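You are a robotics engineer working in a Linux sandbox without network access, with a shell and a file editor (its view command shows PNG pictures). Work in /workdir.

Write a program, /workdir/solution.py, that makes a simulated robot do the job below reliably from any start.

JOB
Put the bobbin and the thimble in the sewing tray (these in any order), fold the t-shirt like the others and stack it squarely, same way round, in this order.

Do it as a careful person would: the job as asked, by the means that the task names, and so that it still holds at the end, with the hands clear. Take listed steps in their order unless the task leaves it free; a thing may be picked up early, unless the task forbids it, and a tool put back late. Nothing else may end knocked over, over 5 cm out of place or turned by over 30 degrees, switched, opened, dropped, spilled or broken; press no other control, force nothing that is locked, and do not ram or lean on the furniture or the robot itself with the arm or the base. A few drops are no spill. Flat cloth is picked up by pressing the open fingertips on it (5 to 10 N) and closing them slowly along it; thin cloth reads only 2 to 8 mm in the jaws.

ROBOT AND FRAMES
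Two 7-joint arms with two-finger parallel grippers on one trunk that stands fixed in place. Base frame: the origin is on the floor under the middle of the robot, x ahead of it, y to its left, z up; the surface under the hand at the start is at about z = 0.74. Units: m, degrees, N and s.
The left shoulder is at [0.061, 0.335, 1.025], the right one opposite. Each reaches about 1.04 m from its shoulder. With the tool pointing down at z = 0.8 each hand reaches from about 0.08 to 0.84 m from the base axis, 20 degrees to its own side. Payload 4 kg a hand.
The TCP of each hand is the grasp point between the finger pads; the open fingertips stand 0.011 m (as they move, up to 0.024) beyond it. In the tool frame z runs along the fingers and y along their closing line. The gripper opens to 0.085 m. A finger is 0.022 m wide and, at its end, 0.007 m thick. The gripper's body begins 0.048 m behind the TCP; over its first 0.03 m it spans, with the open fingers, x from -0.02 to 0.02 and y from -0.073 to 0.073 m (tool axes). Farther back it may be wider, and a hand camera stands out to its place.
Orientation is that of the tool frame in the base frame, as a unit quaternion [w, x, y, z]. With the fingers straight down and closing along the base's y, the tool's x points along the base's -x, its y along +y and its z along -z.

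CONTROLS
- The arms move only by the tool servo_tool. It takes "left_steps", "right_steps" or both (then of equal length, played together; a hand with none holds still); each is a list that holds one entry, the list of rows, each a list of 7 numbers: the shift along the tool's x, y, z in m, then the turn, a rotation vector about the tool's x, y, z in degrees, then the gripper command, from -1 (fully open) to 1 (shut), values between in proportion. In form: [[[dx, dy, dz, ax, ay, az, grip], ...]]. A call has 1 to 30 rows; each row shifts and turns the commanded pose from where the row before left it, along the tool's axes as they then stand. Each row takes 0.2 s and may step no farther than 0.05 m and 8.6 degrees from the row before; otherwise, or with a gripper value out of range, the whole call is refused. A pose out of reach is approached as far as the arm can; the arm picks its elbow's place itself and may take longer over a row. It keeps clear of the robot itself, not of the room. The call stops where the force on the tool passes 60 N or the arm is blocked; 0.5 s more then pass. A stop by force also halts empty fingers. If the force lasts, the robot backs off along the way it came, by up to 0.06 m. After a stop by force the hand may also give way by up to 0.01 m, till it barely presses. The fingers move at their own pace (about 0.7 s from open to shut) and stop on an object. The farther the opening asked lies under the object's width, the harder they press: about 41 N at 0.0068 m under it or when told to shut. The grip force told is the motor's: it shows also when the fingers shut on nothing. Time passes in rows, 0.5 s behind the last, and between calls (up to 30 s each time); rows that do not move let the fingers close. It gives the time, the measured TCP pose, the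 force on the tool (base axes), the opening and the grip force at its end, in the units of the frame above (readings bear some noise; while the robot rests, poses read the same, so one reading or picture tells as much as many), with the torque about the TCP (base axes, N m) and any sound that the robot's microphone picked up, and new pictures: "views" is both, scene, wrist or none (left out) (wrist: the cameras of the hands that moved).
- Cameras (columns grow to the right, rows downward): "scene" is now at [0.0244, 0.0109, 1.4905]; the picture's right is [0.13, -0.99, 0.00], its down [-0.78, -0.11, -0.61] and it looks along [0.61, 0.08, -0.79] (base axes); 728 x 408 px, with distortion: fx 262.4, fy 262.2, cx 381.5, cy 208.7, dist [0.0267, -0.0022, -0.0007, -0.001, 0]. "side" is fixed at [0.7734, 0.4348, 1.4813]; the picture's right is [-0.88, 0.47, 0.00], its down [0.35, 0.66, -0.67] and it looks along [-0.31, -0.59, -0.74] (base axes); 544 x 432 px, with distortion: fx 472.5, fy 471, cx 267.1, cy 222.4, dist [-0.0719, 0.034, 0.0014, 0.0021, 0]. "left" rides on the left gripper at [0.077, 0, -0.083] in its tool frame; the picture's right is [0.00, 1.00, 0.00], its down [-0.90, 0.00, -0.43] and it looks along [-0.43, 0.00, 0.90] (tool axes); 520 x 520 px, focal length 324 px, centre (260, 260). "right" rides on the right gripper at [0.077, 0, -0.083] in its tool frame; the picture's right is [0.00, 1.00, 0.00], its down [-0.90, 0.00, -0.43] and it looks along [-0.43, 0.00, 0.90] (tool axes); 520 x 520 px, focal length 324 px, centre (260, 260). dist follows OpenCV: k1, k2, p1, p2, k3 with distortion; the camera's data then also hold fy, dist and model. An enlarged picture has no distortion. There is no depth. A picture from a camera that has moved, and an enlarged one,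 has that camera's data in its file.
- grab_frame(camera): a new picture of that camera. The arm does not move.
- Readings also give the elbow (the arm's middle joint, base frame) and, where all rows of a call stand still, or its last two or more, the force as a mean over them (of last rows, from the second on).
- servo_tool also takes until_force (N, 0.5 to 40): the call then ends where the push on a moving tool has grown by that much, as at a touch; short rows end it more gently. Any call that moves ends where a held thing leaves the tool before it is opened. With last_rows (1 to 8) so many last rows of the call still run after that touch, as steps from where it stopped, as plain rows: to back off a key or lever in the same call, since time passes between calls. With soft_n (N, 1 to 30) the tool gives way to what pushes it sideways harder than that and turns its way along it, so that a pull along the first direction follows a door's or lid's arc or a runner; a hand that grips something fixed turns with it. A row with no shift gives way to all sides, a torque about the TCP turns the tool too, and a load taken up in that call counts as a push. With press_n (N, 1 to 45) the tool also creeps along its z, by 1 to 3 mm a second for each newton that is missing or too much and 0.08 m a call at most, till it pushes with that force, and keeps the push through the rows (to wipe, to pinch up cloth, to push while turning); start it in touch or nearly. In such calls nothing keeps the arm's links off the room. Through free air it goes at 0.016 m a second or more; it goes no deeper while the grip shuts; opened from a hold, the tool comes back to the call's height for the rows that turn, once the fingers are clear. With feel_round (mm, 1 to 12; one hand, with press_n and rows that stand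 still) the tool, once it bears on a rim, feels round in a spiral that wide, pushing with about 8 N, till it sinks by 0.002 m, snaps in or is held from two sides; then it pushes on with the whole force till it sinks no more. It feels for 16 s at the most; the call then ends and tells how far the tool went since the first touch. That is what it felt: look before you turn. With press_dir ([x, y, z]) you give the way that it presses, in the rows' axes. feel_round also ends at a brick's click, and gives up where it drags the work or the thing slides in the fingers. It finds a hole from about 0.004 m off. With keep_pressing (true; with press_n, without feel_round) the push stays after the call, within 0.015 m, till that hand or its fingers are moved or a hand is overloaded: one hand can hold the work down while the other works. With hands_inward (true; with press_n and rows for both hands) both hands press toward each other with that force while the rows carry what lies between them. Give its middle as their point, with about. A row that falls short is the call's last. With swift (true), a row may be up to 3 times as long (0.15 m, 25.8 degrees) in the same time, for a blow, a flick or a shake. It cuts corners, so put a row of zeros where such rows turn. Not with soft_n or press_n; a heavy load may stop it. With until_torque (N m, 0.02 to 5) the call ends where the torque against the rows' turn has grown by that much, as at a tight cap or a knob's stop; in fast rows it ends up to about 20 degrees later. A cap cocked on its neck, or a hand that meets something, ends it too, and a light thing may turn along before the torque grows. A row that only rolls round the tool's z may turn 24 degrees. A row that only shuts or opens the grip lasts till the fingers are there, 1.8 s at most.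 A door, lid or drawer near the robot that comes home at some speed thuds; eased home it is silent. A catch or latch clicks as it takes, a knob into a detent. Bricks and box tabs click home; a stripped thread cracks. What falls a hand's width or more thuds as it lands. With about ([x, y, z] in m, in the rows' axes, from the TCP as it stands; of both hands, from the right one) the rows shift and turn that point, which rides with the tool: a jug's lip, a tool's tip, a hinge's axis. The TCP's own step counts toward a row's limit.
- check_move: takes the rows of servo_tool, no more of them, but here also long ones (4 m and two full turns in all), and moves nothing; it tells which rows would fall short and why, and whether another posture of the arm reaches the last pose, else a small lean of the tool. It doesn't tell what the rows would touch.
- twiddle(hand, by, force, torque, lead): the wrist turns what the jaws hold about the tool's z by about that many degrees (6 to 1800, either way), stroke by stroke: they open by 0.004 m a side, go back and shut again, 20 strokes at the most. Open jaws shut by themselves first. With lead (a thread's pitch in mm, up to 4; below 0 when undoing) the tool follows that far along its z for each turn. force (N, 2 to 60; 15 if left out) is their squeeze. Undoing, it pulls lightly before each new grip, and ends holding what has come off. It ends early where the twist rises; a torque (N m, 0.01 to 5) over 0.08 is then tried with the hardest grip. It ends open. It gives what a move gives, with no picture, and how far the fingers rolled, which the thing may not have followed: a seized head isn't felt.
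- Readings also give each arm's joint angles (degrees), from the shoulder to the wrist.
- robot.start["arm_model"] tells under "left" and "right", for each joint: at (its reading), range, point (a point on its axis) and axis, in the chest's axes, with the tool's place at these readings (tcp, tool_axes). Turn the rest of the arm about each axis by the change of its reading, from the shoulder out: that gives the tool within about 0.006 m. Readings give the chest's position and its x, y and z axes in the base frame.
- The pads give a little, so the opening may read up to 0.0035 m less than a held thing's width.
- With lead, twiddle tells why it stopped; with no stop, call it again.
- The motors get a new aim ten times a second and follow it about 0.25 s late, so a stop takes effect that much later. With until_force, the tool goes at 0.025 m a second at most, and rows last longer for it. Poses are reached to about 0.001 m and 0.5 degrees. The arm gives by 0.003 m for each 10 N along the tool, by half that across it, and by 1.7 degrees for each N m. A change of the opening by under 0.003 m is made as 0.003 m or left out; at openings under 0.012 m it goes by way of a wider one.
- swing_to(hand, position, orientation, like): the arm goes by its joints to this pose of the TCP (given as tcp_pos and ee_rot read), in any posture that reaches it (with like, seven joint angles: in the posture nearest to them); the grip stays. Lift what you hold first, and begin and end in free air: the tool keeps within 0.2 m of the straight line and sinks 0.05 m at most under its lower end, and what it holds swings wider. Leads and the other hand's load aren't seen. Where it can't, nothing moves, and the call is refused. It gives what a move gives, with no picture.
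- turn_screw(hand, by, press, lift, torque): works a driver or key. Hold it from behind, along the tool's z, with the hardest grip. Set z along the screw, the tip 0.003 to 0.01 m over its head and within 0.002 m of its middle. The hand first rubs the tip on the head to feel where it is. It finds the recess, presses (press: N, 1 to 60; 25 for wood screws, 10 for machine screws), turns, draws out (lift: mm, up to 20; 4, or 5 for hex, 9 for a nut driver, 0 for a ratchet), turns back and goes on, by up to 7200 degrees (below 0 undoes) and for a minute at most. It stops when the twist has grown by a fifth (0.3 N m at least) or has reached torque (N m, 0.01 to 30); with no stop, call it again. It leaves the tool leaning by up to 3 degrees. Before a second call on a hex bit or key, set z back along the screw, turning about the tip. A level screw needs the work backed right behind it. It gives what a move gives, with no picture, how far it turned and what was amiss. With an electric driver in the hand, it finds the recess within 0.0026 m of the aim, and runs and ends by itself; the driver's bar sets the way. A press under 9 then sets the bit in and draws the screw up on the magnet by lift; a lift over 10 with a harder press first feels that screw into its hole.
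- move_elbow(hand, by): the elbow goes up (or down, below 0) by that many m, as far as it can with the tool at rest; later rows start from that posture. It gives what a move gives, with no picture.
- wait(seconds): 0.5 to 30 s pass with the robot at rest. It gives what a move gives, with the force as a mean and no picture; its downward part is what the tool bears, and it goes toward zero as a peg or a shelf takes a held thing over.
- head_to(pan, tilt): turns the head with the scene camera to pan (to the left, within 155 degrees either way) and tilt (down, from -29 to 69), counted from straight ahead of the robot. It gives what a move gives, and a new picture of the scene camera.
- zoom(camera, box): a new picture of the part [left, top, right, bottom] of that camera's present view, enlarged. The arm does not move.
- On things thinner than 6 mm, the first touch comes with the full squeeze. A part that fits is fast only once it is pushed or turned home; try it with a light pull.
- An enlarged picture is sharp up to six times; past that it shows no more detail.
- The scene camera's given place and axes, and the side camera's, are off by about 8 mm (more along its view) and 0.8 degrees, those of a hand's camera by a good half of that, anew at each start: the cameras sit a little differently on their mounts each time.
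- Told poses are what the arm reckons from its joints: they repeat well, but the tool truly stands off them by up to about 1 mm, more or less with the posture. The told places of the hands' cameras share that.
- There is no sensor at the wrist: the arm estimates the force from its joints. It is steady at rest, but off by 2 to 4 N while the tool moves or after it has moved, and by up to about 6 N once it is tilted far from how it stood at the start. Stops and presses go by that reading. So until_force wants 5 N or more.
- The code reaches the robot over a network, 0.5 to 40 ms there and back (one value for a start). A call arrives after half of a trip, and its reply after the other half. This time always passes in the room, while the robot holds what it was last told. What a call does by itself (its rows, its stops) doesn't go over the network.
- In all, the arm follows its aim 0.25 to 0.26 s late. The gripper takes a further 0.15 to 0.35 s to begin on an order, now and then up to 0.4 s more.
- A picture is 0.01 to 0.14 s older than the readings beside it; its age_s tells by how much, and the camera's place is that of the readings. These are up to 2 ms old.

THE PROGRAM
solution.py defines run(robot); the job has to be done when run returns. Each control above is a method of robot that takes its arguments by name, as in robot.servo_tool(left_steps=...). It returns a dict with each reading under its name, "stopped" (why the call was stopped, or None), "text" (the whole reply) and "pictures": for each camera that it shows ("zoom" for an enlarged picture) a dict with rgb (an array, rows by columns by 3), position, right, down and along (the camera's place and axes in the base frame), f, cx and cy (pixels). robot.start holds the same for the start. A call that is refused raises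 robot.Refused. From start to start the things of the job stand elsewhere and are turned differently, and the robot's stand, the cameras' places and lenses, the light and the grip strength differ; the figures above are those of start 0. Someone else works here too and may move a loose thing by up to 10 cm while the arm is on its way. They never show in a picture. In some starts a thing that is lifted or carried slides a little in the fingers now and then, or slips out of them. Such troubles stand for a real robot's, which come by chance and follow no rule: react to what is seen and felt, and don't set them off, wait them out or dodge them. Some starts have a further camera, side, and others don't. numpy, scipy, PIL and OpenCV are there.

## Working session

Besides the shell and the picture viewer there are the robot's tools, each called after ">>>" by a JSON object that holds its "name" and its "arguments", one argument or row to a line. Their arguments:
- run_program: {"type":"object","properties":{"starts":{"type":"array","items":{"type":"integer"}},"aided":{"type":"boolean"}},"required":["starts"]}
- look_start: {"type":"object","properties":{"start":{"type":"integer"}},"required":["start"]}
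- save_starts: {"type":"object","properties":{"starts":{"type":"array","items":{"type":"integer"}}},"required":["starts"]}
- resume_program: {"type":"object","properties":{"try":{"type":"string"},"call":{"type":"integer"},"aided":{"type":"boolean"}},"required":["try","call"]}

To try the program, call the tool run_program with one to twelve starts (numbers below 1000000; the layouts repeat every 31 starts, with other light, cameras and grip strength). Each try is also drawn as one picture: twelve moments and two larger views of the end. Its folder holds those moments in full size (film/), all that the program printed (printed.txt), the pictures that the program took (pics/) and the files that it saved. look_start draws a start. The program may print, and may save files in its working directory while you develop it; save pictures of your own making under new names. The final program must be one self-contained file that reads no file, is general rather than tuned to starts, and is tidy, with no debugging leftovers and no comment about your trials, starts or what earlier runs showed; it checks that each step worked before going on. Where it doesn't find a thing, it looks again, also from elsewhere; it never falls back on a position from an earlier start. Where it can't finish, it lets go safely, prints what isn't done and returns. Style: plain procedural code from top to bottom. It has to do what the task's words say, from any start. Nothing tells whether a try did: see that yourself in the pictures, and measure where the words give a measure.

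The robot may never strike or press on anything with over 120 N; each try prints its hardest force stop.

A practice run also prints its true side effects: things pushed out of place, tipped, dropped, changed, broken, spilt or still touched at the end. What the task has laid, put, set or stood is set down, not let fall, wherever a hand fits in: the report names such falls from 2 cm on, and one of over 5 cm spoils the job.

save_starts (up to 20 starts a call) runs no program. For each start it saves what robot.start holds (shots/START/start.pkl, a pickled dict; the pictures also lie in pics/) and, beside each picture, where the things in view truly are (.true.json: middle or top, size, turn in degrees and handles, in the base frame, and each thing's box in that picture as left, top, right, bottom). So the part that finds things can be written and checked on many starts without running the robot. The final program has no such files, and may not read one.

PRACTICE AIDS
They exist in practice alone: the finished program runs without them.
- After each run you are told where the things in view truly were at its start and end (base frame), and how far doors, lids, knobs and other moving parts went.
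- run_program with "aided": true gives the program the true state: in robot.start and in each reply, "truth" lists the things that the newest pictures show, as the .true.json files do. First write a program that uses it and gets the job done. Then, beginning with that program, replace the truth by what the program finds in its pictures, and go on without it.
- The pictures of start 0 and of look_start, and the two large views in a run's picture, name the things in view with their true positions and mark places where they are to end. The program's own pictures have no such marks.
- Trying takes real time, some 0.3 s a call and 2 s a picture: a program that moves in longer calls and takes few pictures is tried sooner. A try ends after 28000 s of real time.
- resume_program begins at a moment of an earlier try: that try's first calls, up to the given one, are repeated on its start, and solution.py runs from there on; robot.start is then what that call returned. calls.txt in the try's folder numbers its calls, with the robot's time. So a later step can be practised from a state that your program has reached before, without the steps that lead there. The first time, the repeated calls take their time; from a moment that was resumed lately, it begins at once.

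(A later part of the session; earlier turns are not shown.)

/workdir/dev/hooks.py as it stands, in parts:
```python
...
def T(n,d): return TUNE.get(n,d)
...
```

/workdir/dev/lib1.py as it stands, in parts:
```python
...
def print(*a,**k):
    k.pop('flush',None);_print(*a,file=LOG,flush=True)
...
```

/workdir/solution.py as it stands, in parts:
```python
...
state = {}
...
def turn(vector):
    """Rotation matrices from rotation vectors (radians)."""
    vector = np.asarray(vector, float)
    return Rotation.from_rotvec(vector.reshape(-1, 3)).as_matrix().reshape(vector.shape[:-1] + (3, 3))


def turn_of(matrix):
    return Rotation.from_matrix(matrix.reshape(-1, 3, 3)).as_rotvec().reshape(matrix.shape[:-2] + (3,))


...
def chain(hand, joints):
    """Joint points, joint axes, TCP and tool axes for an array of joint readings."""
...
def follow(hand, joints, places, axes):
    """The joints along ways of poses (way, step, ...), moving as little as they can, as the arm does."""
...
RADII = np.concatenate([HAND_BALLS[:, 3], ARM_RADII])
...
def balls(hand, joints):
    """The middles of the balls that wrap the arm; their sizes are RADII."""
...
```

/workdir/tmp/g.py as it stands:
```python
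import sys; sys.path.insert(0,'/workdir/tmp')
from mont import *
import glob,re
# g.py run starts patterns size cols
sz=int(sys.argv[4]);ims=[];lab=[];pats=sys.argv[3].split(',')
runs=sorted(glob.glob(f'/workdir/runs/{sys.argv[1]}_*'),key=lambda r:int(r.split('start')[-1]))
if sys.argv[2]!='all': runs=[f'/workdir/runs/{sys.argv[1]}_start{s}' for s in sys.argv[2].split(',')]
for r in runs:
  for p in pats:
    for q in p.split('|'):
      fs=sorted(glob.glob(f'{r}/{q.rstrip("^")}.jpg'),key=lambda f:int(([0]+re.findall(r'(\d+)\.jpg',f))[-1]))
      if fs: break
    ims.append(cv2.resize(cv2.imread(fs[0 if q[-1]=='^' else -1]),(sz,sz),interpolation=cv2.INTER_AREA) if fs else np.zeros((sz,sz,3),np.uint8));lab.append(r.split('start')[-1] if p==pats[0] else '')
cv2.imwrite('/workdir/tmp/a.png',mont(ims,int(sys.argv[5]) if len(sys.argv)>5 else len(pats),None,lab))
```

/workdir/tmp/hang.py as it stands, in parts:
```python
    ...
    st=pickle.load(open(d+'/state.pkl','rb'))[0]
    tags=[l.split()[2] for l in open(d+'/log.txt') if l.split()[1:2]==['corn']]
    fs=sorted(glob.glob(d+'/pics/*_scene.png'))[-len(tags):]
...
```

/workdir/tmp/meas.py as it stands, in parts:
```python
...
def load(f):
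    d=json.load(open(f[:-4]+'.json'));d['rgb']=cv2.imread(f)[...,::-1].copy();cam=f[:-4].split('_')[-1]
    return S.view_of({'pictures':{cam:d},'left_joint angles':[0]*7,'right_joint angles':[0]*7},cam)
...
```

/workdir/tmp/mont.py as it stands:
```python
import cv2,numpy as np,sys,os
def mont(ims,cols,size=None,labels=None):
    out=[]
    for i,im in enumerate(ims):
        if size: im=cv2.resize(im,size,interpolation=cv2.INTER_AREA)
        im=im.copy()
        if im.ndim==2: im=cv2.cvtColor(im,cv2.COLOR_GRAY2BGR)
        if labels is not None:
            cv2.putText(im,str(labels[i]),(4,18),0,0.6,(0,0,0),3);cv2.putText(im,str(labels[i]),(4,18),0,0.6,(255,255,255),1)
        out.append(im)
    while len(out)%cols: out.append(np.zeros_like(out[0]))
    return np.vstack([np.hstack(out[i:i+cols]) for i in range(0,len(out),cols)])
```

View /workdir/tmp/b.png

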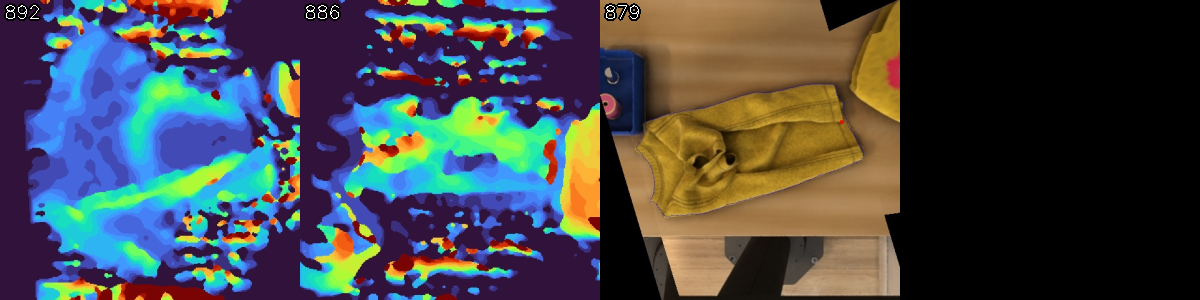

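View /workdir/tmp/a.png

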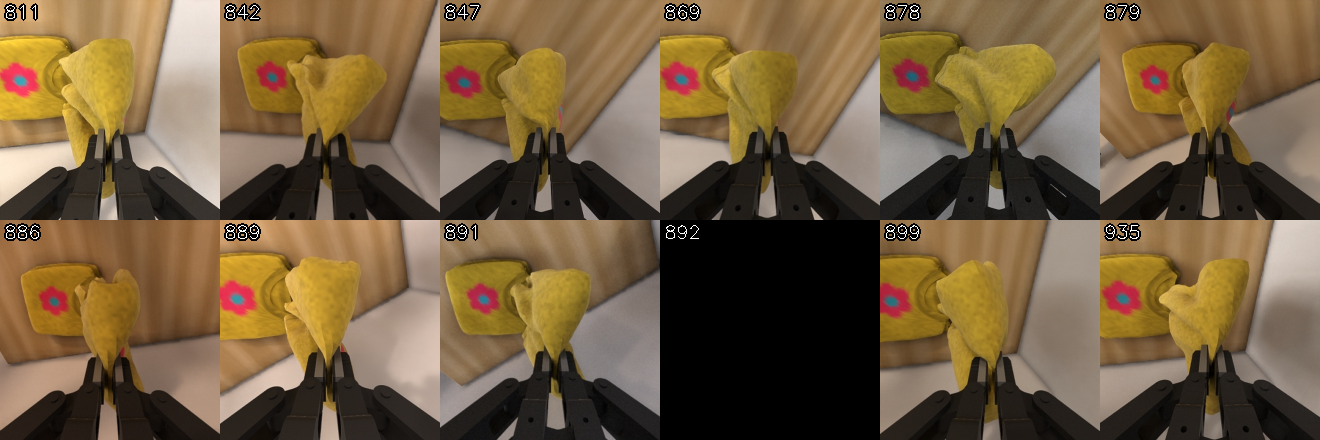

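```bash
cd /workdir && sed -n 1,480p src/a_base.py
```

```text
import itertools

import numpy as np
import cv2
from scipy import ndimage
from scipy.optimize import least_squares
from scipy.spatial import cKDTree
from scipy.spatial.transform import Rotation

HANDS = ("left", "right")
TABLE_Z = 0.74
TIP = 0.024                  # shut fingertips beyond the TCP
WRIST = 0.31                 # wrist joint behind the TCP
ARM_REACH = 0.729            # from the shoulder to the wrist joint
TRUNK = 0.05                 # radius that the arms keep out of
UNSAFE = 1000.0              # the cost of a way that is not safe
STRAIGHT_DOWN = np.diag([-1.0, 1.0, -1.0])

state = {}


class GiveUp(Exception):
    """A step failed and there is no way left to put it right."""


# ---------------------------------------------------------------- geometry

def heading(degrees):
    a = np.radians(degrees)
    return np.stack([np.cos(a), np.sin(a)], -1)


def bearing(v):
    v = np.asarray(v)
    return np.degrees(np.arctan2(v[..., 1], v[..., 0]))


def wrap(degrees, period=360.0):
    return (degrees + period / 2) % period - period / 2


def norm(v):
    return np.linalg.norm(v, axis=-1)


def at_height(xy, height):
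    """The point that far above the table."""
    xy = np.asarray(xy, float)
    return np.concatenate([xy[..., :2], np.broadcast_to(TABLE_Z + np.asarray(height, float), xy.shape[:-1])[..., None]], -1)


def turn(vector):
    """Rotation matrices from rotation vectors (radians)."""
    vector = np.asarray(vector, float)
    return Rotation.from_rotvec(vector.reshape(-1, 3)).as_matrix().reshape(vector.shape[:-1] + (3, 3))


def turn_of(matrix):
    return Rotation.from_matrix(matrix.reshape(-1, 3, 3)).as_rotvec().reshape(matrix.shape[:-2] + (3,))


def tool_axes(yaw, lean=(0.0, 0.0)):
    """Fingers down, turned by yaw, then tipped by the level vector lean (degrees) toward where it points."""
    yaw, lean = np.radians(yaw), np.radians(lean)
    tilt = np.stack([lean[..., 1], -lean[..., 0], 0 * lean[..., 0]], -1)
    return turn(tilt) @ turn(np.multiply.outer(yaw, [0.0, 0.0, 1.0])) @ STRAIGHT_DOWN


def grip_for(opening):
    return float(np.clip(1 - 2 * opening / 0.085, -1, 1))


def tip_beyond_tcp(opening):
    return float(np.sqrt(0.05713 ** 2 - (opening / 2 - 0.0049) ** 2)) - 0.0325


# ---------------------------------------------------------------- arm model

def chain(hand, joints):
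    """Joint points, joint axes, TCP and tool axes for an array of joint readings."""
    model = state["model"][hand]
    angles = np.radians(joints - model["at"])
    rot = np.broadcast_to(np.eye(3), angles.shape[:-1] + (3, 3))
    shift = np.zeros(angles.shape[:-1] + (3,)) + state["chest"]
    points, axes = [], []
    for i in range(7):
        point, axis = model["point"][i], model["axis"][i]
        points.append(rot @ point + shift)
        axes.append(rot @ axis)
        k = np.cross(np.eye(3), axis)
        a = angles[..., i, None, None]
        rot = rot @ (np.eye(3) + np.sin(a) * k + (1 - np.cos(a)) * (k @ k))
        shift = points[-1] - rot @ point
    return np.stack(points, -2), np.stack(axes, -2), rot @ model["tcp"] + shift, rot @ model["tool_axes"].T


def follow(hand, joints, places, axes):
    """The joints along ways of poses (way, step, ...), moving as little as they can, as the arm does."""
    q = np.broadcast_to(joints, (len(places), 7)).astype(float)
    track = []
    for step in range(places.shape[1]):
        for _ in range(2):
            points, directions, tcp, rot = chain(hand, q)
            jacobian = np.concatenate([np.cross(directions, tcp[:, None] - points), directions], -1)
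            off = axes[:, step] @ rot.transpose(0, 2, 1)
            twist = np.stack([off[:, 2, 1] - off[:, 1, 2], off[:, 0, 2] - off[:, 2, 0], off[:, 1, 0] - off[:, 0, 1]], -1)
            error = np.concatenate([places[:, step] - tcp, twist / 2], -1)
            weights = np.linalg.solve(jacobian.transpose(0, 2, 1) @ jacobian + 1e-4 * np.eye(6), error[..., None])
            q = q + np.clip(np.degrees(jacobian @ weights)[..., 0], -25, 25)
        track.append(q)
    return np.stack(track, 1)


# A "spot" is a hand's pose as six numbers: the shut fingertips' x, y, z, then yaw and lean as in tool_axes.

def spot(xy, height, yaw, lean=(0.0, 0.0)):
    return np.array([xy[0], xy[1], TABLE_Z + height, yaw, lean[0], lean[1]], float)


def poses_of(spots):
    axes = tool_axes(spots[..., 3], spots[..., 4:6])
    return spots[..., :3] - TIP * axes[..., 2], axes


def between(a, b, steps):
    """Even steps from a (left out) to b; a and b may be arrays of spots."""
    share = np.arange(1, steps + 1)[:, None] / steps
    return a[..., None, :] + (b - a)[..., None, :] * share


# Balls round the gripper, its camera and the wrist: x, y, z in the tool frame and radius.
HAND_BALLS = np.array([[0, 0, 0.008, 0.016], [0, 0.022, -0.04, 0.026], [0, -0.022, -0.04, 0.026],
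                       [0, 0.028, -0.082, 0.032], [0, -0.028, -0.082, 0.032], [0.08, 0, -0.095, 0.026],
                       [-0.05, 0, -0.11, 0.027], [0.058, 0, -0.17, 0.032],
                       [0, 0, -0.13, 0.047], [0, 0, -0.19, 0.048], [0, 0, -0.25, 0.048], [0, 0, -0.31, 0.056]])
ARM_RADII = np.array([0.05, 0.05, 0.052, 0.072, 0.06, 0.055, 0.052])
RADII = np.concatenate([HAND_BALLS[:, 3], ARM_RADII])
BERTHS = RADII + 0.009 * (np.arange(len(RADII)) > 10)       # the robot keeps its arms farther apart than its hands


def balls(hand, joints):
    """The middles of the balls that wrap the arm; their sizes are RADII."""
    points, _, tcp, rot = chain(hand, joints)
    shoulder, elbow, wrist = points[..., 1, :], points[..., 3, :], points[..., 5, :]
    arm = [wrist + (elbow - wrist) * k for k in (0.25, 0.5, 0.75, 1.0)]
    arm += [elbow + (shoulder - elbow) * k for k in (0.2, 0.4, 0.6)]
    return np.concatenate([tcp[..., None, :] + HAND_BALLS[:, :3] @ np.swapaxes(rot, -1, -2), np.stack(arm, -2)], -2)


def margins(hand, joints, spots):
    """The room kept along ways of spots (way, step, 6) by the reach, each joint and the arm's bulk, in cm or in
    steps of 4 degrees, below 0 where the way is not safe. Also gives the joints along the ways."""
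    places, axes = poses_of(spots)
    stretch = places - WRIST * axes[..., 2] - state["chest"] - state["model"][hand]["point"][1]
    length = norm(stretch)[..., None]
    track = follow(hand, joints, places - stretch * np.maximum(1 - ARM_REACH / length, 0), axes)
    low, high = state["model"][hand]["range"].T
    spare = np.minimum(track - low - [10, 10, 10, 0, 10, 8, 12], high - track - [10, 10, 10, 3, 10, 8, 12]) / 4
    spare[..., 5] = np.minimum(spare[..., 5], (track[..., 5] - 14) / 4)
    return np.concatenate([(ARM_REACH - length) * 100, spare, room_gap(balls(hand, track)) * 100], -1), track


def room_gap(middles):
    """The least gaps between an arm's balls and the trunk, the table top, the walls and the tall things on the table."""
    gaps = [(norm(middles[..., :2]) - RADII - TRUNK).min(-1), (middles[..., 1:, 2] - TABLE_Z - RADII[1:]).min(-1) * 4]
    for normal, offset in state["walls"]:
        gaps.append((middles[..., :2] @ normal - offset - RADII - state["doubt"]).min(-1))
    if "clutter" in state:
        corner, cell, distances = state["clutter"]
        cells = np.moveaxis((middles[..., 1:, :] - corner) / cell, -1, 0)
        gaps.append((ndimage.map_coordinates(distances, cells, order=1, mode="nearest") - RADII[1:]).min(-1) * 2)
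    return np.stack(gaps, -1)


def arms_gap(left_joints, right_joints):
    """The gap between each ball of either arm and the other arm."""
    a, b = balls("left", left_joints), balls("right", right_joints)
    squares = (a * a).sum(-1)[..., :, None] + (b * b).sum(-1)[..., None, :] - 2 * a @ np.swapaxes(b, -1, -2)
    gaps = np.sqrt(np.maximum(squares, 0)) - BERTHS[:, None] - BERTHS
    return np.concatenate([gaps.min(-1), gaps.min(-2)], -1)


def safety(ways, joints):
    """All margins (way, step, figure) of ways {hand: (way, step, 6)} played together from these joints; a hand with
    joints but no way holds still. Also gives the joints along the ways."""
    figures, tracks = [], {hand: q[None, None] for hand, q in joints.items()}
    for hand in ways:
        margin, tracks[hand] = margins(hand, joints[hand], ways[hand])
        figures.append(margin)
    if len(tracks) == 2:
        figures.append(arms_gap(tracks["left"], tracks["right"]) * 100)
    return np.concatenate(figures, -1), tracks


def legs_of(corners, step, angle):
    """Into how many steps each leg between the corners (hand, corner, 6) has to be cut."""
    legs = np.diff(corners, axis=1)
    roll, tip = abs(legs[..., 3]), norm(legs[..., 4:6])
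    turning = np.hypot(roll, tip) + 0.25 * np.minimum(roll, tip)
    return np.maximum(np.ceil(np.maximum(norm(legs[..., :3]) / step, turning / angle).max(0) - 1e-6), 1).astype(int)


def cut(corners, counts):
    return np.concatenate([between(corners[..., i, :], corners[..., i + 1, :], n) for i, n in enumerate(counts)], -2)


# A "key" is a spot and three more numbers that tell how readily it gives, in degrees: in yaw, in lean across the
# closing line and in lean along it.
FREE, LOOSE, STEADY, FIRM, PINCH = (60, 40, 40), (30, 35, 35), (12, 35, 35), (12, 20, 15), (10, 22, 2.5)


def key(xy, height, yaw, give, lean=(0.0, 0.0)):
    return np.r_[spot(xy, height, yaw, lean), give]


def bend(keys, others):
    """Bends the keys {hand: (key, 9)} as little as it takes to make the way through them safe, with the other hands
    at the given joints; a way that stays just short of safe is bent once more, harder. Gives the cost, the bent spots
    and the joints at the first of them."""
    hands = list(keys)
    given = np.array([keys[hand] for hand in hands])
    slack, shape = given[..., 6:], given[..., 6:].shape
    openers = [easy_pose(hand, keys[hand][0]) for hand in hands]
    joints = {**others, **{hand: opener[1] for hand, opener in zip(hands, openers)}}
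    corners = np.concatenate([[opener[0][None] for opener in openers], given[..., :6]], 1)

    def weigh(changes, counts, stiffness):
        turned = changes.reshape((-1,) + shape) * slack
        bent = np.repeat(corners[None], len(turned), 0)
        bent[:, :, 1:, 3] += turned[..., 0]
        yaw = bent[:, :, 1:, 3]
        bent[:, :, 1:, 4:6] += turned[..., 1:2] * heading(yaw) + turned[..., 2:3] * heading(yaw + 90)
        bent[:, :, 0, 3] = bent[:, :, 1, 3]
        ways = cut(bent, counts)
        figures, tracks = safety({hand: ways[:, i] for i, hand in enumerate(hands)}, joints)
        figures = figures[:, 3:].reshape(len(figures), -1)
        misses = [changes, 0.02 * np.diff(turned, axis=2).reshape(len(turned), -1), stiffness * np.minimum(figures - 1.0, 0)]
        return np.concatenate(misses, 1), figures.min(1), bent, tracks

    def steps_for(bent):
        return np.r_[4, legs_of(bent[:, 1:], 0.07, 22.0)]

    size = int(np.prod(shape))
    changes, counts = np.zeros(size), steps_for(corners)
    shares = np.array([0, 0.03, 0.1, 0.25, 0.5, 0.75, 1.0])[:, None]
    for stiffness in T("stiff", (1.5, 4.0)):
        for _ in range(20):
            probes = weigh(changes + np.vstack([np.zeros(size), 0.02 * np.eye(size)]), counts, stiffness)[0]
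            slopes = (probes[1:] - probes[0]) / 0.02
            step = np.linalg.solve(slopes @ slopes.T + 0.5 * np.eye(size), -slopes @ probes[0])
            step *= min(1.0, 35 / max(abs(step * slack.ravel()).max(), 1e-9))
            misses, _, bent, _ = weigh(changes + shares * step, counts, stiffness)
            costs = (misses ** 2).sum(1)
            changes = changes + shares[costs.argmin()] * step
            if costs.min() >= 0.98 * costs[0]:
                break
        counts = np.maximum(counts, steps_for(bent[costs.argmin()]))
        misses, least, bent, tracks = weigh(changes[None], counts, 1.5)
        if not -T("hope", 4) < least[0] < 0:
            break
    cost = (misses ** 2).sum() + (UNSAFE if least[0] < 0 else 0)
    return cost, dict(zip(hands, bent[0, :, 1:])), {hand: tracks[hand][0, 3] for hand in hands}


def plan(options):
    """The cheapest safe way among the options {hand: [(cost, keys)]}, each also tried with the hand turned half
    round; a hand with none rests. Gives the cost, the spots, the first joints and which option each hand took."""
    others = {hand: state["rest"][hand][1] for hand in HANDS if hand not in options}
    alone = []
    for hand, choices in options.items():
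        found = []
        for number, (cost, keys) in enumerate(choices):
            keys = np.array(keys)
            rolls = keys[:, 3] - middle_yaw(hand, keys)
            half_turns = sorted(range(-720, 721, 180), key=lambda more: abs(rolls + more).max())
            for more in half_turns[:1 + (abs(rolls + half_turns[1]).max() < 175)]:
                turned = keys + more * np.eye(9)[3]
                result = bend({hand: turned}, others)
                found.append((cost + result[0], cost, turned, number, result))
        alone.append(sorted(found, key=lambda choice: choice[0]))
    best = None
    for rank, choices in enumerate(sorted(itertools.product(*alone), key=lambda choices: sum(choice[0] for choice in choices))):
        if best and (best[0] < sum(choice[0] for choice in choices) + 1.0 or rank >= (6 if best[0] < UNSAFE else 12)):
            break
        cost, spots, joints = choices[0][4] if others else bend({h: c[2] for h, c in zip(options, choices)}, others)
        cost += sum(choice[1] for choice in choices)
        if not best or cost < best[0]:
            best = cost, spots, joints, {hand: choice[3] for hand, choice in zip(options, choices)}
    return best


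# ---------------------------------------------------------------- motion

def note(reply):
    state["now"] = reply
    trace_note(reply)  #D
    return reply


def joints_of(hand):
    return np.array(state["now"][hand + "_joint angles"], float)


def opening(hand):
    return state["now"][hand + "_opening"]


def pose(hand):
    w, x, y, z = state["now"][hand + "_ee_rot"]
    return np.array(state["now"][hand + "_tcp_pos"], float), Rotation.from_quat([x, y, z, w]).as_matrix()


def shoulder(hand):
    return state["chest"][:2] + state["model"][hand]["point"][0][:2]


def middle_yaw(hand, xy):
    """The yaw at which the wrist's roll is in the middle of its range."""
    return bearing(np.asarray(xy)[..., :2] - shoulder(hand)) + (180 if hand == "left" else -180)


def here(hand):
    place, axes = pose(hand)
    along = axes[:, 2]
    lean = np.degrees(np.arccos(np.clip(-along[2], -1, 1))) * along[:2] / max(norm(along[:2]), 1e-9)
    yaw = bearing(-(tool_axes(0.0, lean) @ STRAIGHT_DOWN).T @ axes[:, 0])
    tip = place + TIP * along
    guess = middle_yaw(hand, tip) + joints_of(hand)[6] * (-1 if hand == "left" else 1)
    return np.array([*tip, guess + wrap(yaw - guess), *lean])


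def easy_pose(hand, where):
    """A spot well within reach on the way to this one, and about the joints for it with the elbow up."""
    side = 1 if hand == "right" else -1
    az = bearing(where[:2] - shoulder(hand))
    joints = np.array([side * az, 20, 0, 90, 0, 70, side * (where[3] - middle_yaw(hand, where))])
    return spot(shoulder(hand) + 0.48 * heading(az), 0.2, where[3]), joints


def elbow_up(hand, where):
    """The joints that hold the hand at this spot with the elbow up."""
    first, joints = easy_pose(hand, where)
    return margins(hand, joints, between(first, where, 6)[None])[1][0, -1]


def play(robot, ways, **options):
    """Runs the ways {hand: (places, axes)}, with each hand's grip as last set. Gives why they ended early, or None."""
    count, done = len(next(iter(ways.values()))[0]), 0
    for _ in range(count // 30 + 4):
        steps = {}
        for hand, (places, turns) in ways.items():
            place, axes = pose(hand)
            places, turns = np.vstack([place, places[done:done + 30]]), np.concatenate([axes[None], turns[done:done + 30]])
            shift = np.einsum("nji,nj->ni", turns[:-1], np.diff(places, axis=0))
            twist = np.degrees(turn_of(turns[:-1].transpose(0, 2, 1) @ turns[1:]))
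            share = np.minimum(0.0495 / np.maximum(norm(shift), 1e-9), 1), np.minimum(8.5 / np.maximum(norm(twist), 1e-9), 1)
            rows = np.c_[shift * share[0][:, None], twist * share[1][:, None], np.full(len(shift), state["grip"][hand])]
            steps[hand + "_steps"] = [rows.tolist()]
        given = {name: value for name, value in options.items() if name != "views" or done + 30 >= count}
        stopped = note(robot.servo_tool(**steps, **given))["stopped"]
        if stopped and not ("left the tool" in stopped and min(state["grip"][hand] for hand in ways) < 0.9):
            return stopped
        done += 30 if not stopped else int(np.argmin(sum(norm(way[0][done:done + 30] - pose(hand)[0]) for hand, way in ways.items())))
        if done >= count:
            return None
    return stopped


def hold_still(robot, openings, rows=1, **options):
    """Rows that only set the fingers of these hands; an opening of 0 shuts them."""
    for hand, width in openings.items():
        state["grip"][hand] = grip_for(width)
    steps = {hand + "_steps": [[[0, 0, 0, 0, 0, 0, state["grip"][hand]]] * rows] for hand in openings}
    return note(robot.servo_tool(**steps, **options))


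def glide(robot, goals, step=0.044, **options):
    """Straight legs through the goals {hand: spots}. Gives why the arms stopped short, or None."""
    corners = np.array([np.vstack([here(hand), goal]) for hand, goal in goals.items()])
    ways = cut(corners, legs_of(corners, step, 8.0))
    return play(robot, {hand: poses_of(way) for hand, way in zip(goals, ways)}, **options)


def touch_down(robot, hand, where, step, force):
    """Lowers the hand toward the spot till it touches. The force reading jumps at times, so a touch well above
    the spot must be felt again."""
    for _ in range(4):
        before = here(hand)[2]
        glide(robot, {hand: [where]}, step, until_force=force)
        if here(hand)[2] < where[2] + 0.008 or before - here(hand)[2] < 0.002:
            return


def stretch_of(spots, first, last=None):
    return {hand: way[first:last] for hand, way in spots.items()}


def raised(where, by):
    return where + by * np.eye(len(where))[2]


def drawn_back(where, by):
    """The spot that far back along the fingers."""
    return where - by * np.r_[tool_axes(where[3], where[4:6])[:, 2], np.zeros(len(where) - 3)]


def swing(robot, hand, joints, where=None, splits=2):
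    """One swing by the joints; where the robot finds no way, in halves and at last by rows."""
    place, axes = chain(hand, joints)[2:] if where is None else poses_of(where)
    x, y, z, w = Rotation.from_matrix(axes).as_quat()
    try:
        return not note(robot.swing_to(hand=hand, position=place.tolist(), orientation=[w, x, y, z], like=joints.tolist()))["stopped"]
    except robot.Refused as e:
        trace("refused", hand, joints_of(hand), joints, str(e))  #D
        if splits:
            return swing(robot, hand, (joints + joints_of(hand)) / 2, None, splits - 1) and swing(robot, hand, joints, where, splits - 1)
        way = between(joints_of(hand), joints, int(abs(joints - joints_of(hand)).sum() / 3) + 1)
        return not play(robot, {hand: chain(hand, way)[2:]}) and norm(pose(hand)[0] - place) < 0.02


def swings_between(hand, joints, end):
    """The joints to swing through from these joints {hand: joints} to end, with the arm lifted at either end where
    that keeps it clearer. Gives their cost, the room that they keep and the joints."""
    start, lift, options = joints[hand], np.eye(7)[1], []
    lack = min(room_gap(balls(hand, start[None]))[:, 1:].min(), 0)
    for first, last in ((0, 0), (0, 14), (14, 0), (14, 14), (0, 26), (26, 0), (26, 26)):
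        stops = [start - first * lift] * (first > 0) + [end - last * lift] * (last > 0) + [end]
        way = {**joints, hand: cut(np.array([start] + stops), [16] * len(stops))[1:-2]}
        gaps = room_gap(balls(hand, way[hand]))
        room = min(gaps[:, 1:].min() - lack, 0.012)
        apart = min(arms_gap(way["left"], way["right"]).min(), gaps[:, 0].min(), 0.012)
        options.append((0.003 * len(stops) + 3 * (0.012 - room) + 0.012 - apart, room, stops))
        if min(room, apart) > (0.0 if lack else 0.01):
            break
    return min(options, key=lambda option: option[0])


def travel(robot, goals):
    """Swings empty hands to the goals {hand: (spot, joints)} and a hand with none to its rest, by way of the rests
    where the way is not clear. A swing keeps clear of the robot by itself, but not of the room."""
    goals, failed = {**state["rest"], **goals}, None
    for attempt in range(3):
        plans = []
        for resting in ([], ["left"], ["right"], ["left", "right"], ["right", "left"])[3 * min(attempt, 1):]:
            for order in [order for order in (HANDS, HANDS[::-1]) if order != failed]:
                joints, swings, total, least = {hand: joints_of(hand) for hand in HANDS}, [], 0.0, 1.0
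                for hand, (where, end) in [(h, state["rest"][h]) for h in resting] + [(h, goals[h]) for h in order]:
                    if abs(end - joints[hand]).max() > 1.5:
                        cost, room, stops = swings_between(hand, joints, end)
                        swings += [(hand, stop, None) for stop in stops[:-1]] + [(hand, end, where)]
                        joints[hand], total, least = end, total + cost, min(least, room)
                plans.append((total, least, swings, order))
            if min(plan[0] for plan in plans) < 0.013:
                break
        total, least, swings, failed = min(plans, key=lambda plan: plan[0])
        if total > 0.03: trace("tight travel", total, least, [(h, e.round()) for h, e, w in swings])  #D
        if least > -0.03 and all(swing(robot, *one) for one in swings):
            return
        for hand in HANDS:
            glide(robot, {hand: [drawn_back(here(hand), 0.04)]})
    raise GiveUp("the arms found no clear way")


def set_out(robot, route):
    """Brings the hands to the first spots of a planned route and gives its spots."""
    cost, spots, joints, _ = route
    if cost >= UNSAFE:
        raise GiveUp("the work is out of the arms' safe reach")
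    travel(robot, {hand: (spots[hand][0], joints[hand]) for hand in spots})
    return spots


def begin(robot):
    start = note(robot.start)
    state["chest"] = np.array(start["chest position"], float)
    state["model"] = {hand: {key: np.array(value, float) for key, value in start["arm_model"][hand].items()} for hand in HANDS}
    for model in state["model"].values():
        model["axis"] /= norm(model["axis"])[:, None]
    state["grip"] = {hand: -1.0 for hand in HANDS}
    state["walls"], state["doubt"], state["mount"], state["casts"] = [], 0.03, {}, {}
```

```bash
cd /workdir && grep -H "upper arm\|forearm\|elbow on\|wrist on" runs/0[5-8]*_start*/log.txt | grep STOP | sed -e 's/runs\///; s/\/log.txt//; s/; the commanded[^[]*/ /' | cut -c1-230; python3 tmp/g.py 083 892 'side-1_*' 400 4
```

```text
081_start873:385 STOP stopped in row 2 (right hand): the arm was blocked (upper arm on something outside) [-19.   5.   1. 101.  -0.  74.   0.] [-35.  40. -50. 133. -76.   7.  29.] [ 0.  2. -0.] [-1.  3.  4.]
081_start873:386 STOP stopped in row 1 (right hand): the arm was blocked (upper arm on something outside) [-19.   5.   1. 101.  -0.  74.   0.] [-34.  39. -46. 133. -80.   8.  32.] [ 3. -2. -0.] [ 1. -1. -0.]
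081_start873:387 STOP stopped in row 1 (right hand): the arm was blocked (upper arm on something outside) [-19.   5.   1. 101.  -0.  74.   0.] [-34.  39. -48. 133. -76.   7.  29.] [1. 1. 1.] [-0.  1. -0.]
081_start873:391 STOP stopped in row 1 (right hand): the arm was blocked (upper arm on something outside) [-19.   5.   1. 101.  -0.  74.   0.] [-33.  38. -47. 134. -80.   7.  34.] [ 0.  1. -1.] [-0.  1.  0.]
083_start842:424 STOP stopped in row 1 (right hand): the arm was blocked (upper arm on something outside) [-25.   6.  -5. 101.   0.  73.  -0.] [-34.  37. -43. 134. -76.  15.  42.] [-0. -0.  1.] [ 1. -0. -1.]
083_start869:512 STOP stopped in row 11 (right hand): the arm was blocked (upper arm on something outside) [-18.   5.   2. 101.  -0.  74.   1.] [-41.  22. -33. 125.  -4.  17. 129.] [-1. -3.  2.] [-2. -1. -3.]
083_start869:516 STOP stopped in row 5 (right hand): the arm was blocked (upper arm on something outside) [-18.   5.   2. 101.  -0.  74.   1.] [-36.  23. -27. 129.   0.  15. 125.] [-1.  0. -1.] [-2.  0. -2.]
```

View /workdir/tmp/a.png

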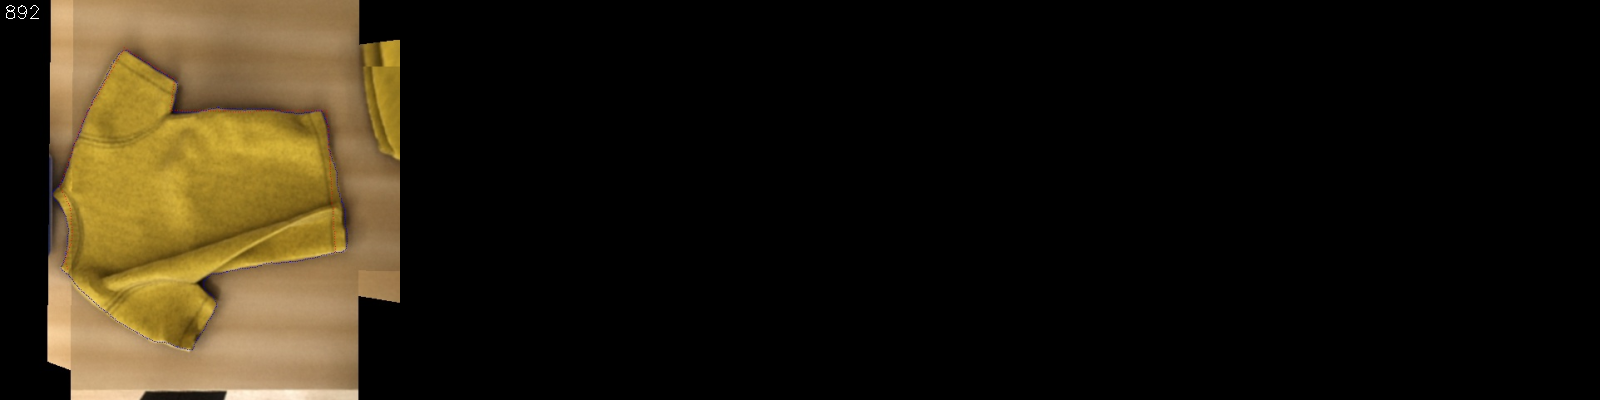

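```bash
cd /workdir && head -3 runs/083_start842/joints.txt; grep -n "doubt" src/*.py; grep -n "def trace_note" -A14 dev/hooks.py; cat > tmp/elb.py <<'E'
import sys,os,pickle,glob,re
os.environ['DRY']='1'
exec(compile(open('/workdir/solution.py').read(),'/workdir/solution.py','exec'))
for d in sorted(sum([glob.glob('runs/%s_start*'%r) for r in sys.argv[1].split(',')],[])):
    if not os.path.exists(d+'/state.pkl'): continue
    st=pickle.load(open(d+'/state.pkl','rb'))
    print(d,list(st.keys()) if 0 else '',st.get('walls'),st.get('doubt'))
    break
E
python3 tmp/elb.py 083; awk '$1>=405 && $1<=430' runs/083_start842/joints.txt | cut -c1-200;  awk '$1>=495 && $1<=520' runs/083_start869/joints.txt | cut -c1-200
```

```text
0.0 [ 24.  38. -18.  51.  11.  93. 143.] [0.542 0.035 1.064] [0. 0. 0.] 0.0851 [  33.   24.   65.   80.  -22.   89. -150.] [ 0.492 -0.389  1.089] [0. 0. 0.] 0.0851 
12.8 [ 44.   8.   1.  95.   8.  68. -45.] [0.388 0.082 1.063] [0. 1. 1.] 0.0851 [  33.   24.   65.   80.  -22.   89. -150.] [ 0.492 -0.389  1.089] [ 0. -0. -1.] 0.0851 
21.0 [ 44.   8.   1.  95.   8.  68. -45.] [0.388 0.082 1.063] [0. 1. 0.] 0.0851 [  1.   5.   6. 102.  -1.  73.   1.] [ 0.399 -0.358  1.044] [1. 0. 0.] 0.0851 
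src/a_base.py:167:        gaps.append((middles[..., :2] @ normal - offset - RADII - state["doubt"]).min(-1))
src/a_base.py:480:    state["walls"], state["doubt"], state["mount"], state["casts"] = [], 0.03, {}, {}
src/b_sight.py:149:    doubt = np.array([0.005] * 3 + [0.008] * 3)
src/b_sight.py:152:        mounts = dict(zip(cameras, mounts.reshape(-1, 6) * doubt))
src/b_sight.py:168:    state["mount"].update(zip(cameras, mounts.reshape(-1, 6) * doubt))
src/c_scene.py:233:    state["doubt"] = 0.005
73:def trace_note(r):
74-    if DRY: return
75-    print('%.1f'%r['time'],*[fmt(np.array(r[h+k],float).round(d)) for h in HANDS for k,d in(('_joint angles',0),('_tcp_pos',3),('_wrist_force',0),('_opening',4))],(r.get('stopped') or '')[:90],file=JL,flush=True)
76-    if r.get('stopped') and 'as much as was asked' not in r['stopped']: trace('STOP',r['stopped'][:110],*[np.array(r[h+'_joint angles']).round() for h in HANDS],*[np.array(r[h+'_wrist_force']).round() for h in HANDS])
77-
78-def snap(robot,c,half=0.15):
79-    if DRY: return
80-    state['k']=state.get('k',0)+1
81-    for cam in('side','scene'):
82-        if cam not in robot.start['pictures']: continue
83-        v=view_of(robot.start,cam);u=project(v,c);h=half*v['lens'][0,0]/((c-v['position'])@v['axes'][:,2]);H,W=v['rgb'].shape[:2];h=min(h,H/2-1);u=np.clip(u,[h,h],[W-h,H-h])
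84-        cv2.imwrite('m%s%02d.jpg'%(cam,state['k']),cv2.resize(robot.zoom(camera=cam,box=[int(u[0]-h),int(u[1]-h),int(u[0]+h),int(u[1]+h)])['pictures']['zoom']['rgb'][...,::-1],(400,400),interpolation=cv2.INTER_AREA))
85-def filmed(robot,goals,step,at):
86-    if not T('film',0): return carry(robot,goals,step)
87-    first=0
406.4 [-25.   6.  -5. 101.   0.  73.  -0.] [0.38  0.445 1.044] [2. 0. 2.] 0.0605 [ 11.  22.   5. 102.  14.  46. -20.] [ 0.537 -0.334  0.939] [ 0. -0. -0.] 0.0848 
407.1 [-25.   6.  -5. 101.   0.  73.  -0.] [0.38  0.445 1.044] [2. 0. 2.] 0.0605 [ 11.  22.   5. 102.  14.  46. -20.] [ 0.537 -0.334  0.939] [ 1.  0. -0.] 0.0848 
408.0 [-25.   6.  -5. 101.   0.  73.  -0.] [0.38  0.445 1.044] [2. 0. 2.] 0.0605 [ 11.  22.   5. 102.  14.  46. -20.] [ 0.537 -0.333  0.939] [ 1.  0. -1.] 0.0848 
410.6 [-25.   6.  -5. 101.   0.  73.  -0.] [0.38  0.445 1.044] [2. 1. 2.] 0.0605 [-20.  24.  -5.  98. -12.  51.  18.] [ 0.539 -0.406  0.941] [-0.  2.  1.] 0.0848 
411.4 [-25.   6.  -5. 101.   0.  73.  -0.] [0.38  0.445 1.044] [1. 1. 2.] 0.0605 [-20.  24.  -5.  98. -12.  51.  18.] [ 0.539 -0.406  0.941] [-0.  2.  1.] 0.0848 
418.8 [-25.   6.  -5. 101.   0.  73.  -0.] [0.38  0.445 1.044] [2. 1. 2.] 0.0605 [-20.  24.  -5.  98. -12.  51.  18.] [ 0.539 -0.406  0.941] [-0.  2.  1.] 0.0848 
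422.1 [-25.   6.  -5. 101.   0.  73.  -0.] [0.38  0.445 1.044] [1. 1. 2.] 0.0605 [-30.  34. -34. 132. -64.  23.  27.] [ 0.407 -0.159  0.86 ] [1. 1. 0.] 0.0848 
424.4 [-25.   6.  -5. 101.   0.  73.  -0.] [0.38  0.445 1.044] [-0. -0.  1.] 0.0605 [-34.  37. -43. 134. -76.  15.  42.] [ 0.405 -0.149  0.857] [ 1. -0. -1.] 0.0396 stopped in row 1 (right hand): the 
425.1 [-25.   6.  -5. 101.   0.  73.  -0.] [0.38  0.445 1.044] [-0. -0.  1.] 0.0605 [-34.  37. -43. 134. -76.  15.  42.] [ 0.405 -0.149  0.857] [ 1. -1. -1.] 0.0396 
425.9 [-25.   6.  -5. 101.   0.  73.  -0.] [0.38  0.445 1.044] [0. 0. 2.] 0.0605 [-28.  33. -32. 132. -67.  24.  29.] [ 0.407 -0.159  0.859] [-0.  1. -1.] 0.0396 
427.0 [-25.   6.  -5. 101.   0.  73.  -0.] [0.38  0.445 1.044] [0. 0. 2.] 0.0605 [-28.  33. -32. 132. -67.  24.  29.] [ 0.406 -0.16   0.859] [ 0.  1. -1.] 0.0596 
428.0 [-25.   6.  -5. 101.   0.  73.  -0.] [0.38  0.445 1.044] [0. 0. 1.] 0.0605 [-28.  33. -32. 132. -67.  24.  29.] [ 0.406 -0.16   0.859] [ 0.  1. -1.] 0.0596 
495.6 [-18.   5.   2. 101.  -0.  74.   1.] [0.38  0.446 1.044] [ 0. -0.  0.] 0.0796 [ -5.  45. -16.  97. -36.  59.  42.] [ 0.451 -0.091  0.858] [-2.  1.  0.] 0.0851 
497.4 [-18.   5.   2. 101.  -0.  74.   1.] [0.38  0.446 1.044] [1. 0. 0.] 0.0799 [-11.  62. -19.  93. -38.  60.  53.] [ 0.453 -0.093  0.781] [-2.  1.  1.] 0.0403 
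499.1 [-18.   5.   2. 101.  -0.  74.   1.] [0.38  0.446 1.044] [1. 0. 0.] 0.0799 [-11.  63. -19.  93. -38.  59.  54.] [ 0.453 -0.093  0.775] [-1.  0.  1.] 0.0403 stopped in row 6 (right hand): the for
500.2 [-18.   5.   2. 101.  -0.  74.   1.] [0.38  0.446 1.044] [1. 0. 0.] 0.0799 [ -9.  62. -20.  96. -40.  56.  54.] [ 0.44  -0.069  0.776] [-1.  0.  1.] 0.0403 
501.7 [-18.   5.   2. 101.  -0.  74.   1.] [0.38  0.446 1.044] [1. 0. 1.] 0.0799 [ -9.  62. -20.  96. -40.  56.  54.] [ 0.44  -0.069  0.776] [-1.  0.  1.] 0.0049 
508.1 [-18.   5.   2. 101.  -0.  74.   1.] [0.38  0.446 1.044] [ 1. -0. -1.] 0.0799 [-17.  26. -23.  87.   6.  54. 109.] [ 0.597 -0.312  0.992] [-2.  2. -1.] 0.0043 
509.2 [-18.   5.   2. 101.  -0.  74.   1.] [0.38  0.446 1.044] [ 0. -0. -1.] 0.0796 [-16.  26. -22.  87.   6.  54. 108.] [ 0.597 -0.312  0.992] [-2.  1. -2.] 0.0043 
512.3 [-18.   5.   2. 101.  -0.  74.   1.] [0.38  0.445 1.044] [-1. -3.  2.] 0.0799 [-41.  22. -33. 125.  -4.  17. 129.] [ 0.48  -0.359  0.887] [-2. -1. -3.] 0.0043 stopped in row 11 (right hand): the
513.4 [-18.   5.   2. 101.  -0.  74.   1.] [0.38  0.446 1.043] [-0.  0.  0.] 0.0796 [-41.  22. -34. 125.  -4.  17. 129.] [ 0.48  -0.358  0.887] [-2.  2. -1.] 0.0304 
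515.6 [-18.   5.   2. 101.  -0.  74.   1.] [0.38  0.446 1.044] [-1.  0. -1.] 0.0796 [-36.  23. -27. 129.   0.  15. 125.] [ 0.446 -0.369  0.854] [-2.  0. -2.] 0.0304 stopped in row 5 (right hand): the 
516.9 [-18.   5.   2. 101.  -0.  74.   1.] [0.38  0.446 1.044] [-1.  1. -1.] 0.0796 [-36.  23. -27. 129.   0.  15. 125.] [ 0.446 -0.369  0.854] [-2.  0. -2.] 0.0605 Traceback (most recent call last):
  File "/workdir/tmp/elb.py", line 7, in <module>
    print(d,list(st.keys()) if 0 else '',st.get('walls'),st.get('doubt'))
                                         ^^^^^^
AttributeError: 'tuple' object has no attribute 'get'
```

```bash
cd /workdir && grep -n "state.pkl" dev/hooks.py | cut -c1-250; cat > tmp/elb.py <<'E'
import sys,os,pickle,glob,re
os.environ['DRY']='1'
exec(compile(open('/workdir/solution.py').read(),'/workdir/solution.py','exec'))
sys.path.insert(0,'/workdir/tmp')
def rows(d):
    for l in open(d+'/joints.txt'):
        g=[np.array(x.split(),float) for x in re.findall(r'\[([^\]]*)\]',l)]
        yield float(l.split()[0]),g[0],g[1],g[3],g[4],l
for d in sorted(sum([glob.glob('runs/%s_start*'%r) for r in sys.argv[1].split(',')],[])):
    if not os.path.exists(d+'/state.pkl'): continue
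    st=pickle.load(open(d+'/state.pkl','rb'));st=[s for s in st if isinstance(s,dict) and 'walls' in s][0] if isinstance(st,tuple) else st
    state.clear();state.update(st);n,o=state['walls'][1];out=[];prev=None
    for t,ql,pl,q,p,l in rows(d):
        b=balls('right',q);gap=(b[12:,:2]@n-o-RADII[12:]).min()
        if gap<0.012 and t>60:
            # model prediction from previous row
            P0,A0=chain('right',prev)[2:];P1,A1=chain('right',q)[2:];k=np.linspace(0,1,9)[1:]
            m=follow('right',prev,(P0+(P1-P0)*k[:,None])[None],(A0@turn(turn_of(A0.T@A1)*k[:,None]))[None])[0,-1]
            gm=(balls('right',m)[12:,:2]@n-o-RADII[12:]).min()
            if not out or abs(q-out[-1][1]).max()>3: out.append(('%.0f:%.0f(%.0f) J6=%d%s'%(t,gap*1000,gm*1000,q[5],'!' if 'blocked' in l or 'the arm' in l else ''),q))
        prev=q
    if out: print(d[5:],'wall %.3f'%o,' | '.join(x[0] for x in out[:7]))
E
python3 tmp/elb.py 083,081,080,079,078
```

```text
42:    pickle.dump(({k:v for k,v in state.items() if k not in('robot','clutter','now')},[{k:v[k] for k in('camera','position')} for v in views]),open('state.pkl','wb'))
079_start837 wall -0.498 378:9(10) J6=60
079_start847 wall -0.739 425:9(9) J6=29
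081_start873 wall -0.541 385:-19(4) J6=7! | 386:-12(-22) J6=8! | 387:-12(-4) J6=7! | 391:-5(-14) J6=7!
081_start878 wall -0.746 404:11(11) J6=26
081_start883 wall -0.596 263:9(8) J6=17 | 449:10(10) J6=19
081_start884 wall -0.637 492:6(5) J6=18
081_start885 wall -0.490 415:4(1) J6=17
081_start904 wall -0.542 238:5(40) J6=20
083_start842 wall -0.541 424:-6(-8) J6=15!
083_start869 wall -0.492 512:-16(-14) J6=17! | 516:-10(-9) J6=15!
083_start899 wall -0.491 362:2(4) J6=53 | 365:7(6) J6=49
```

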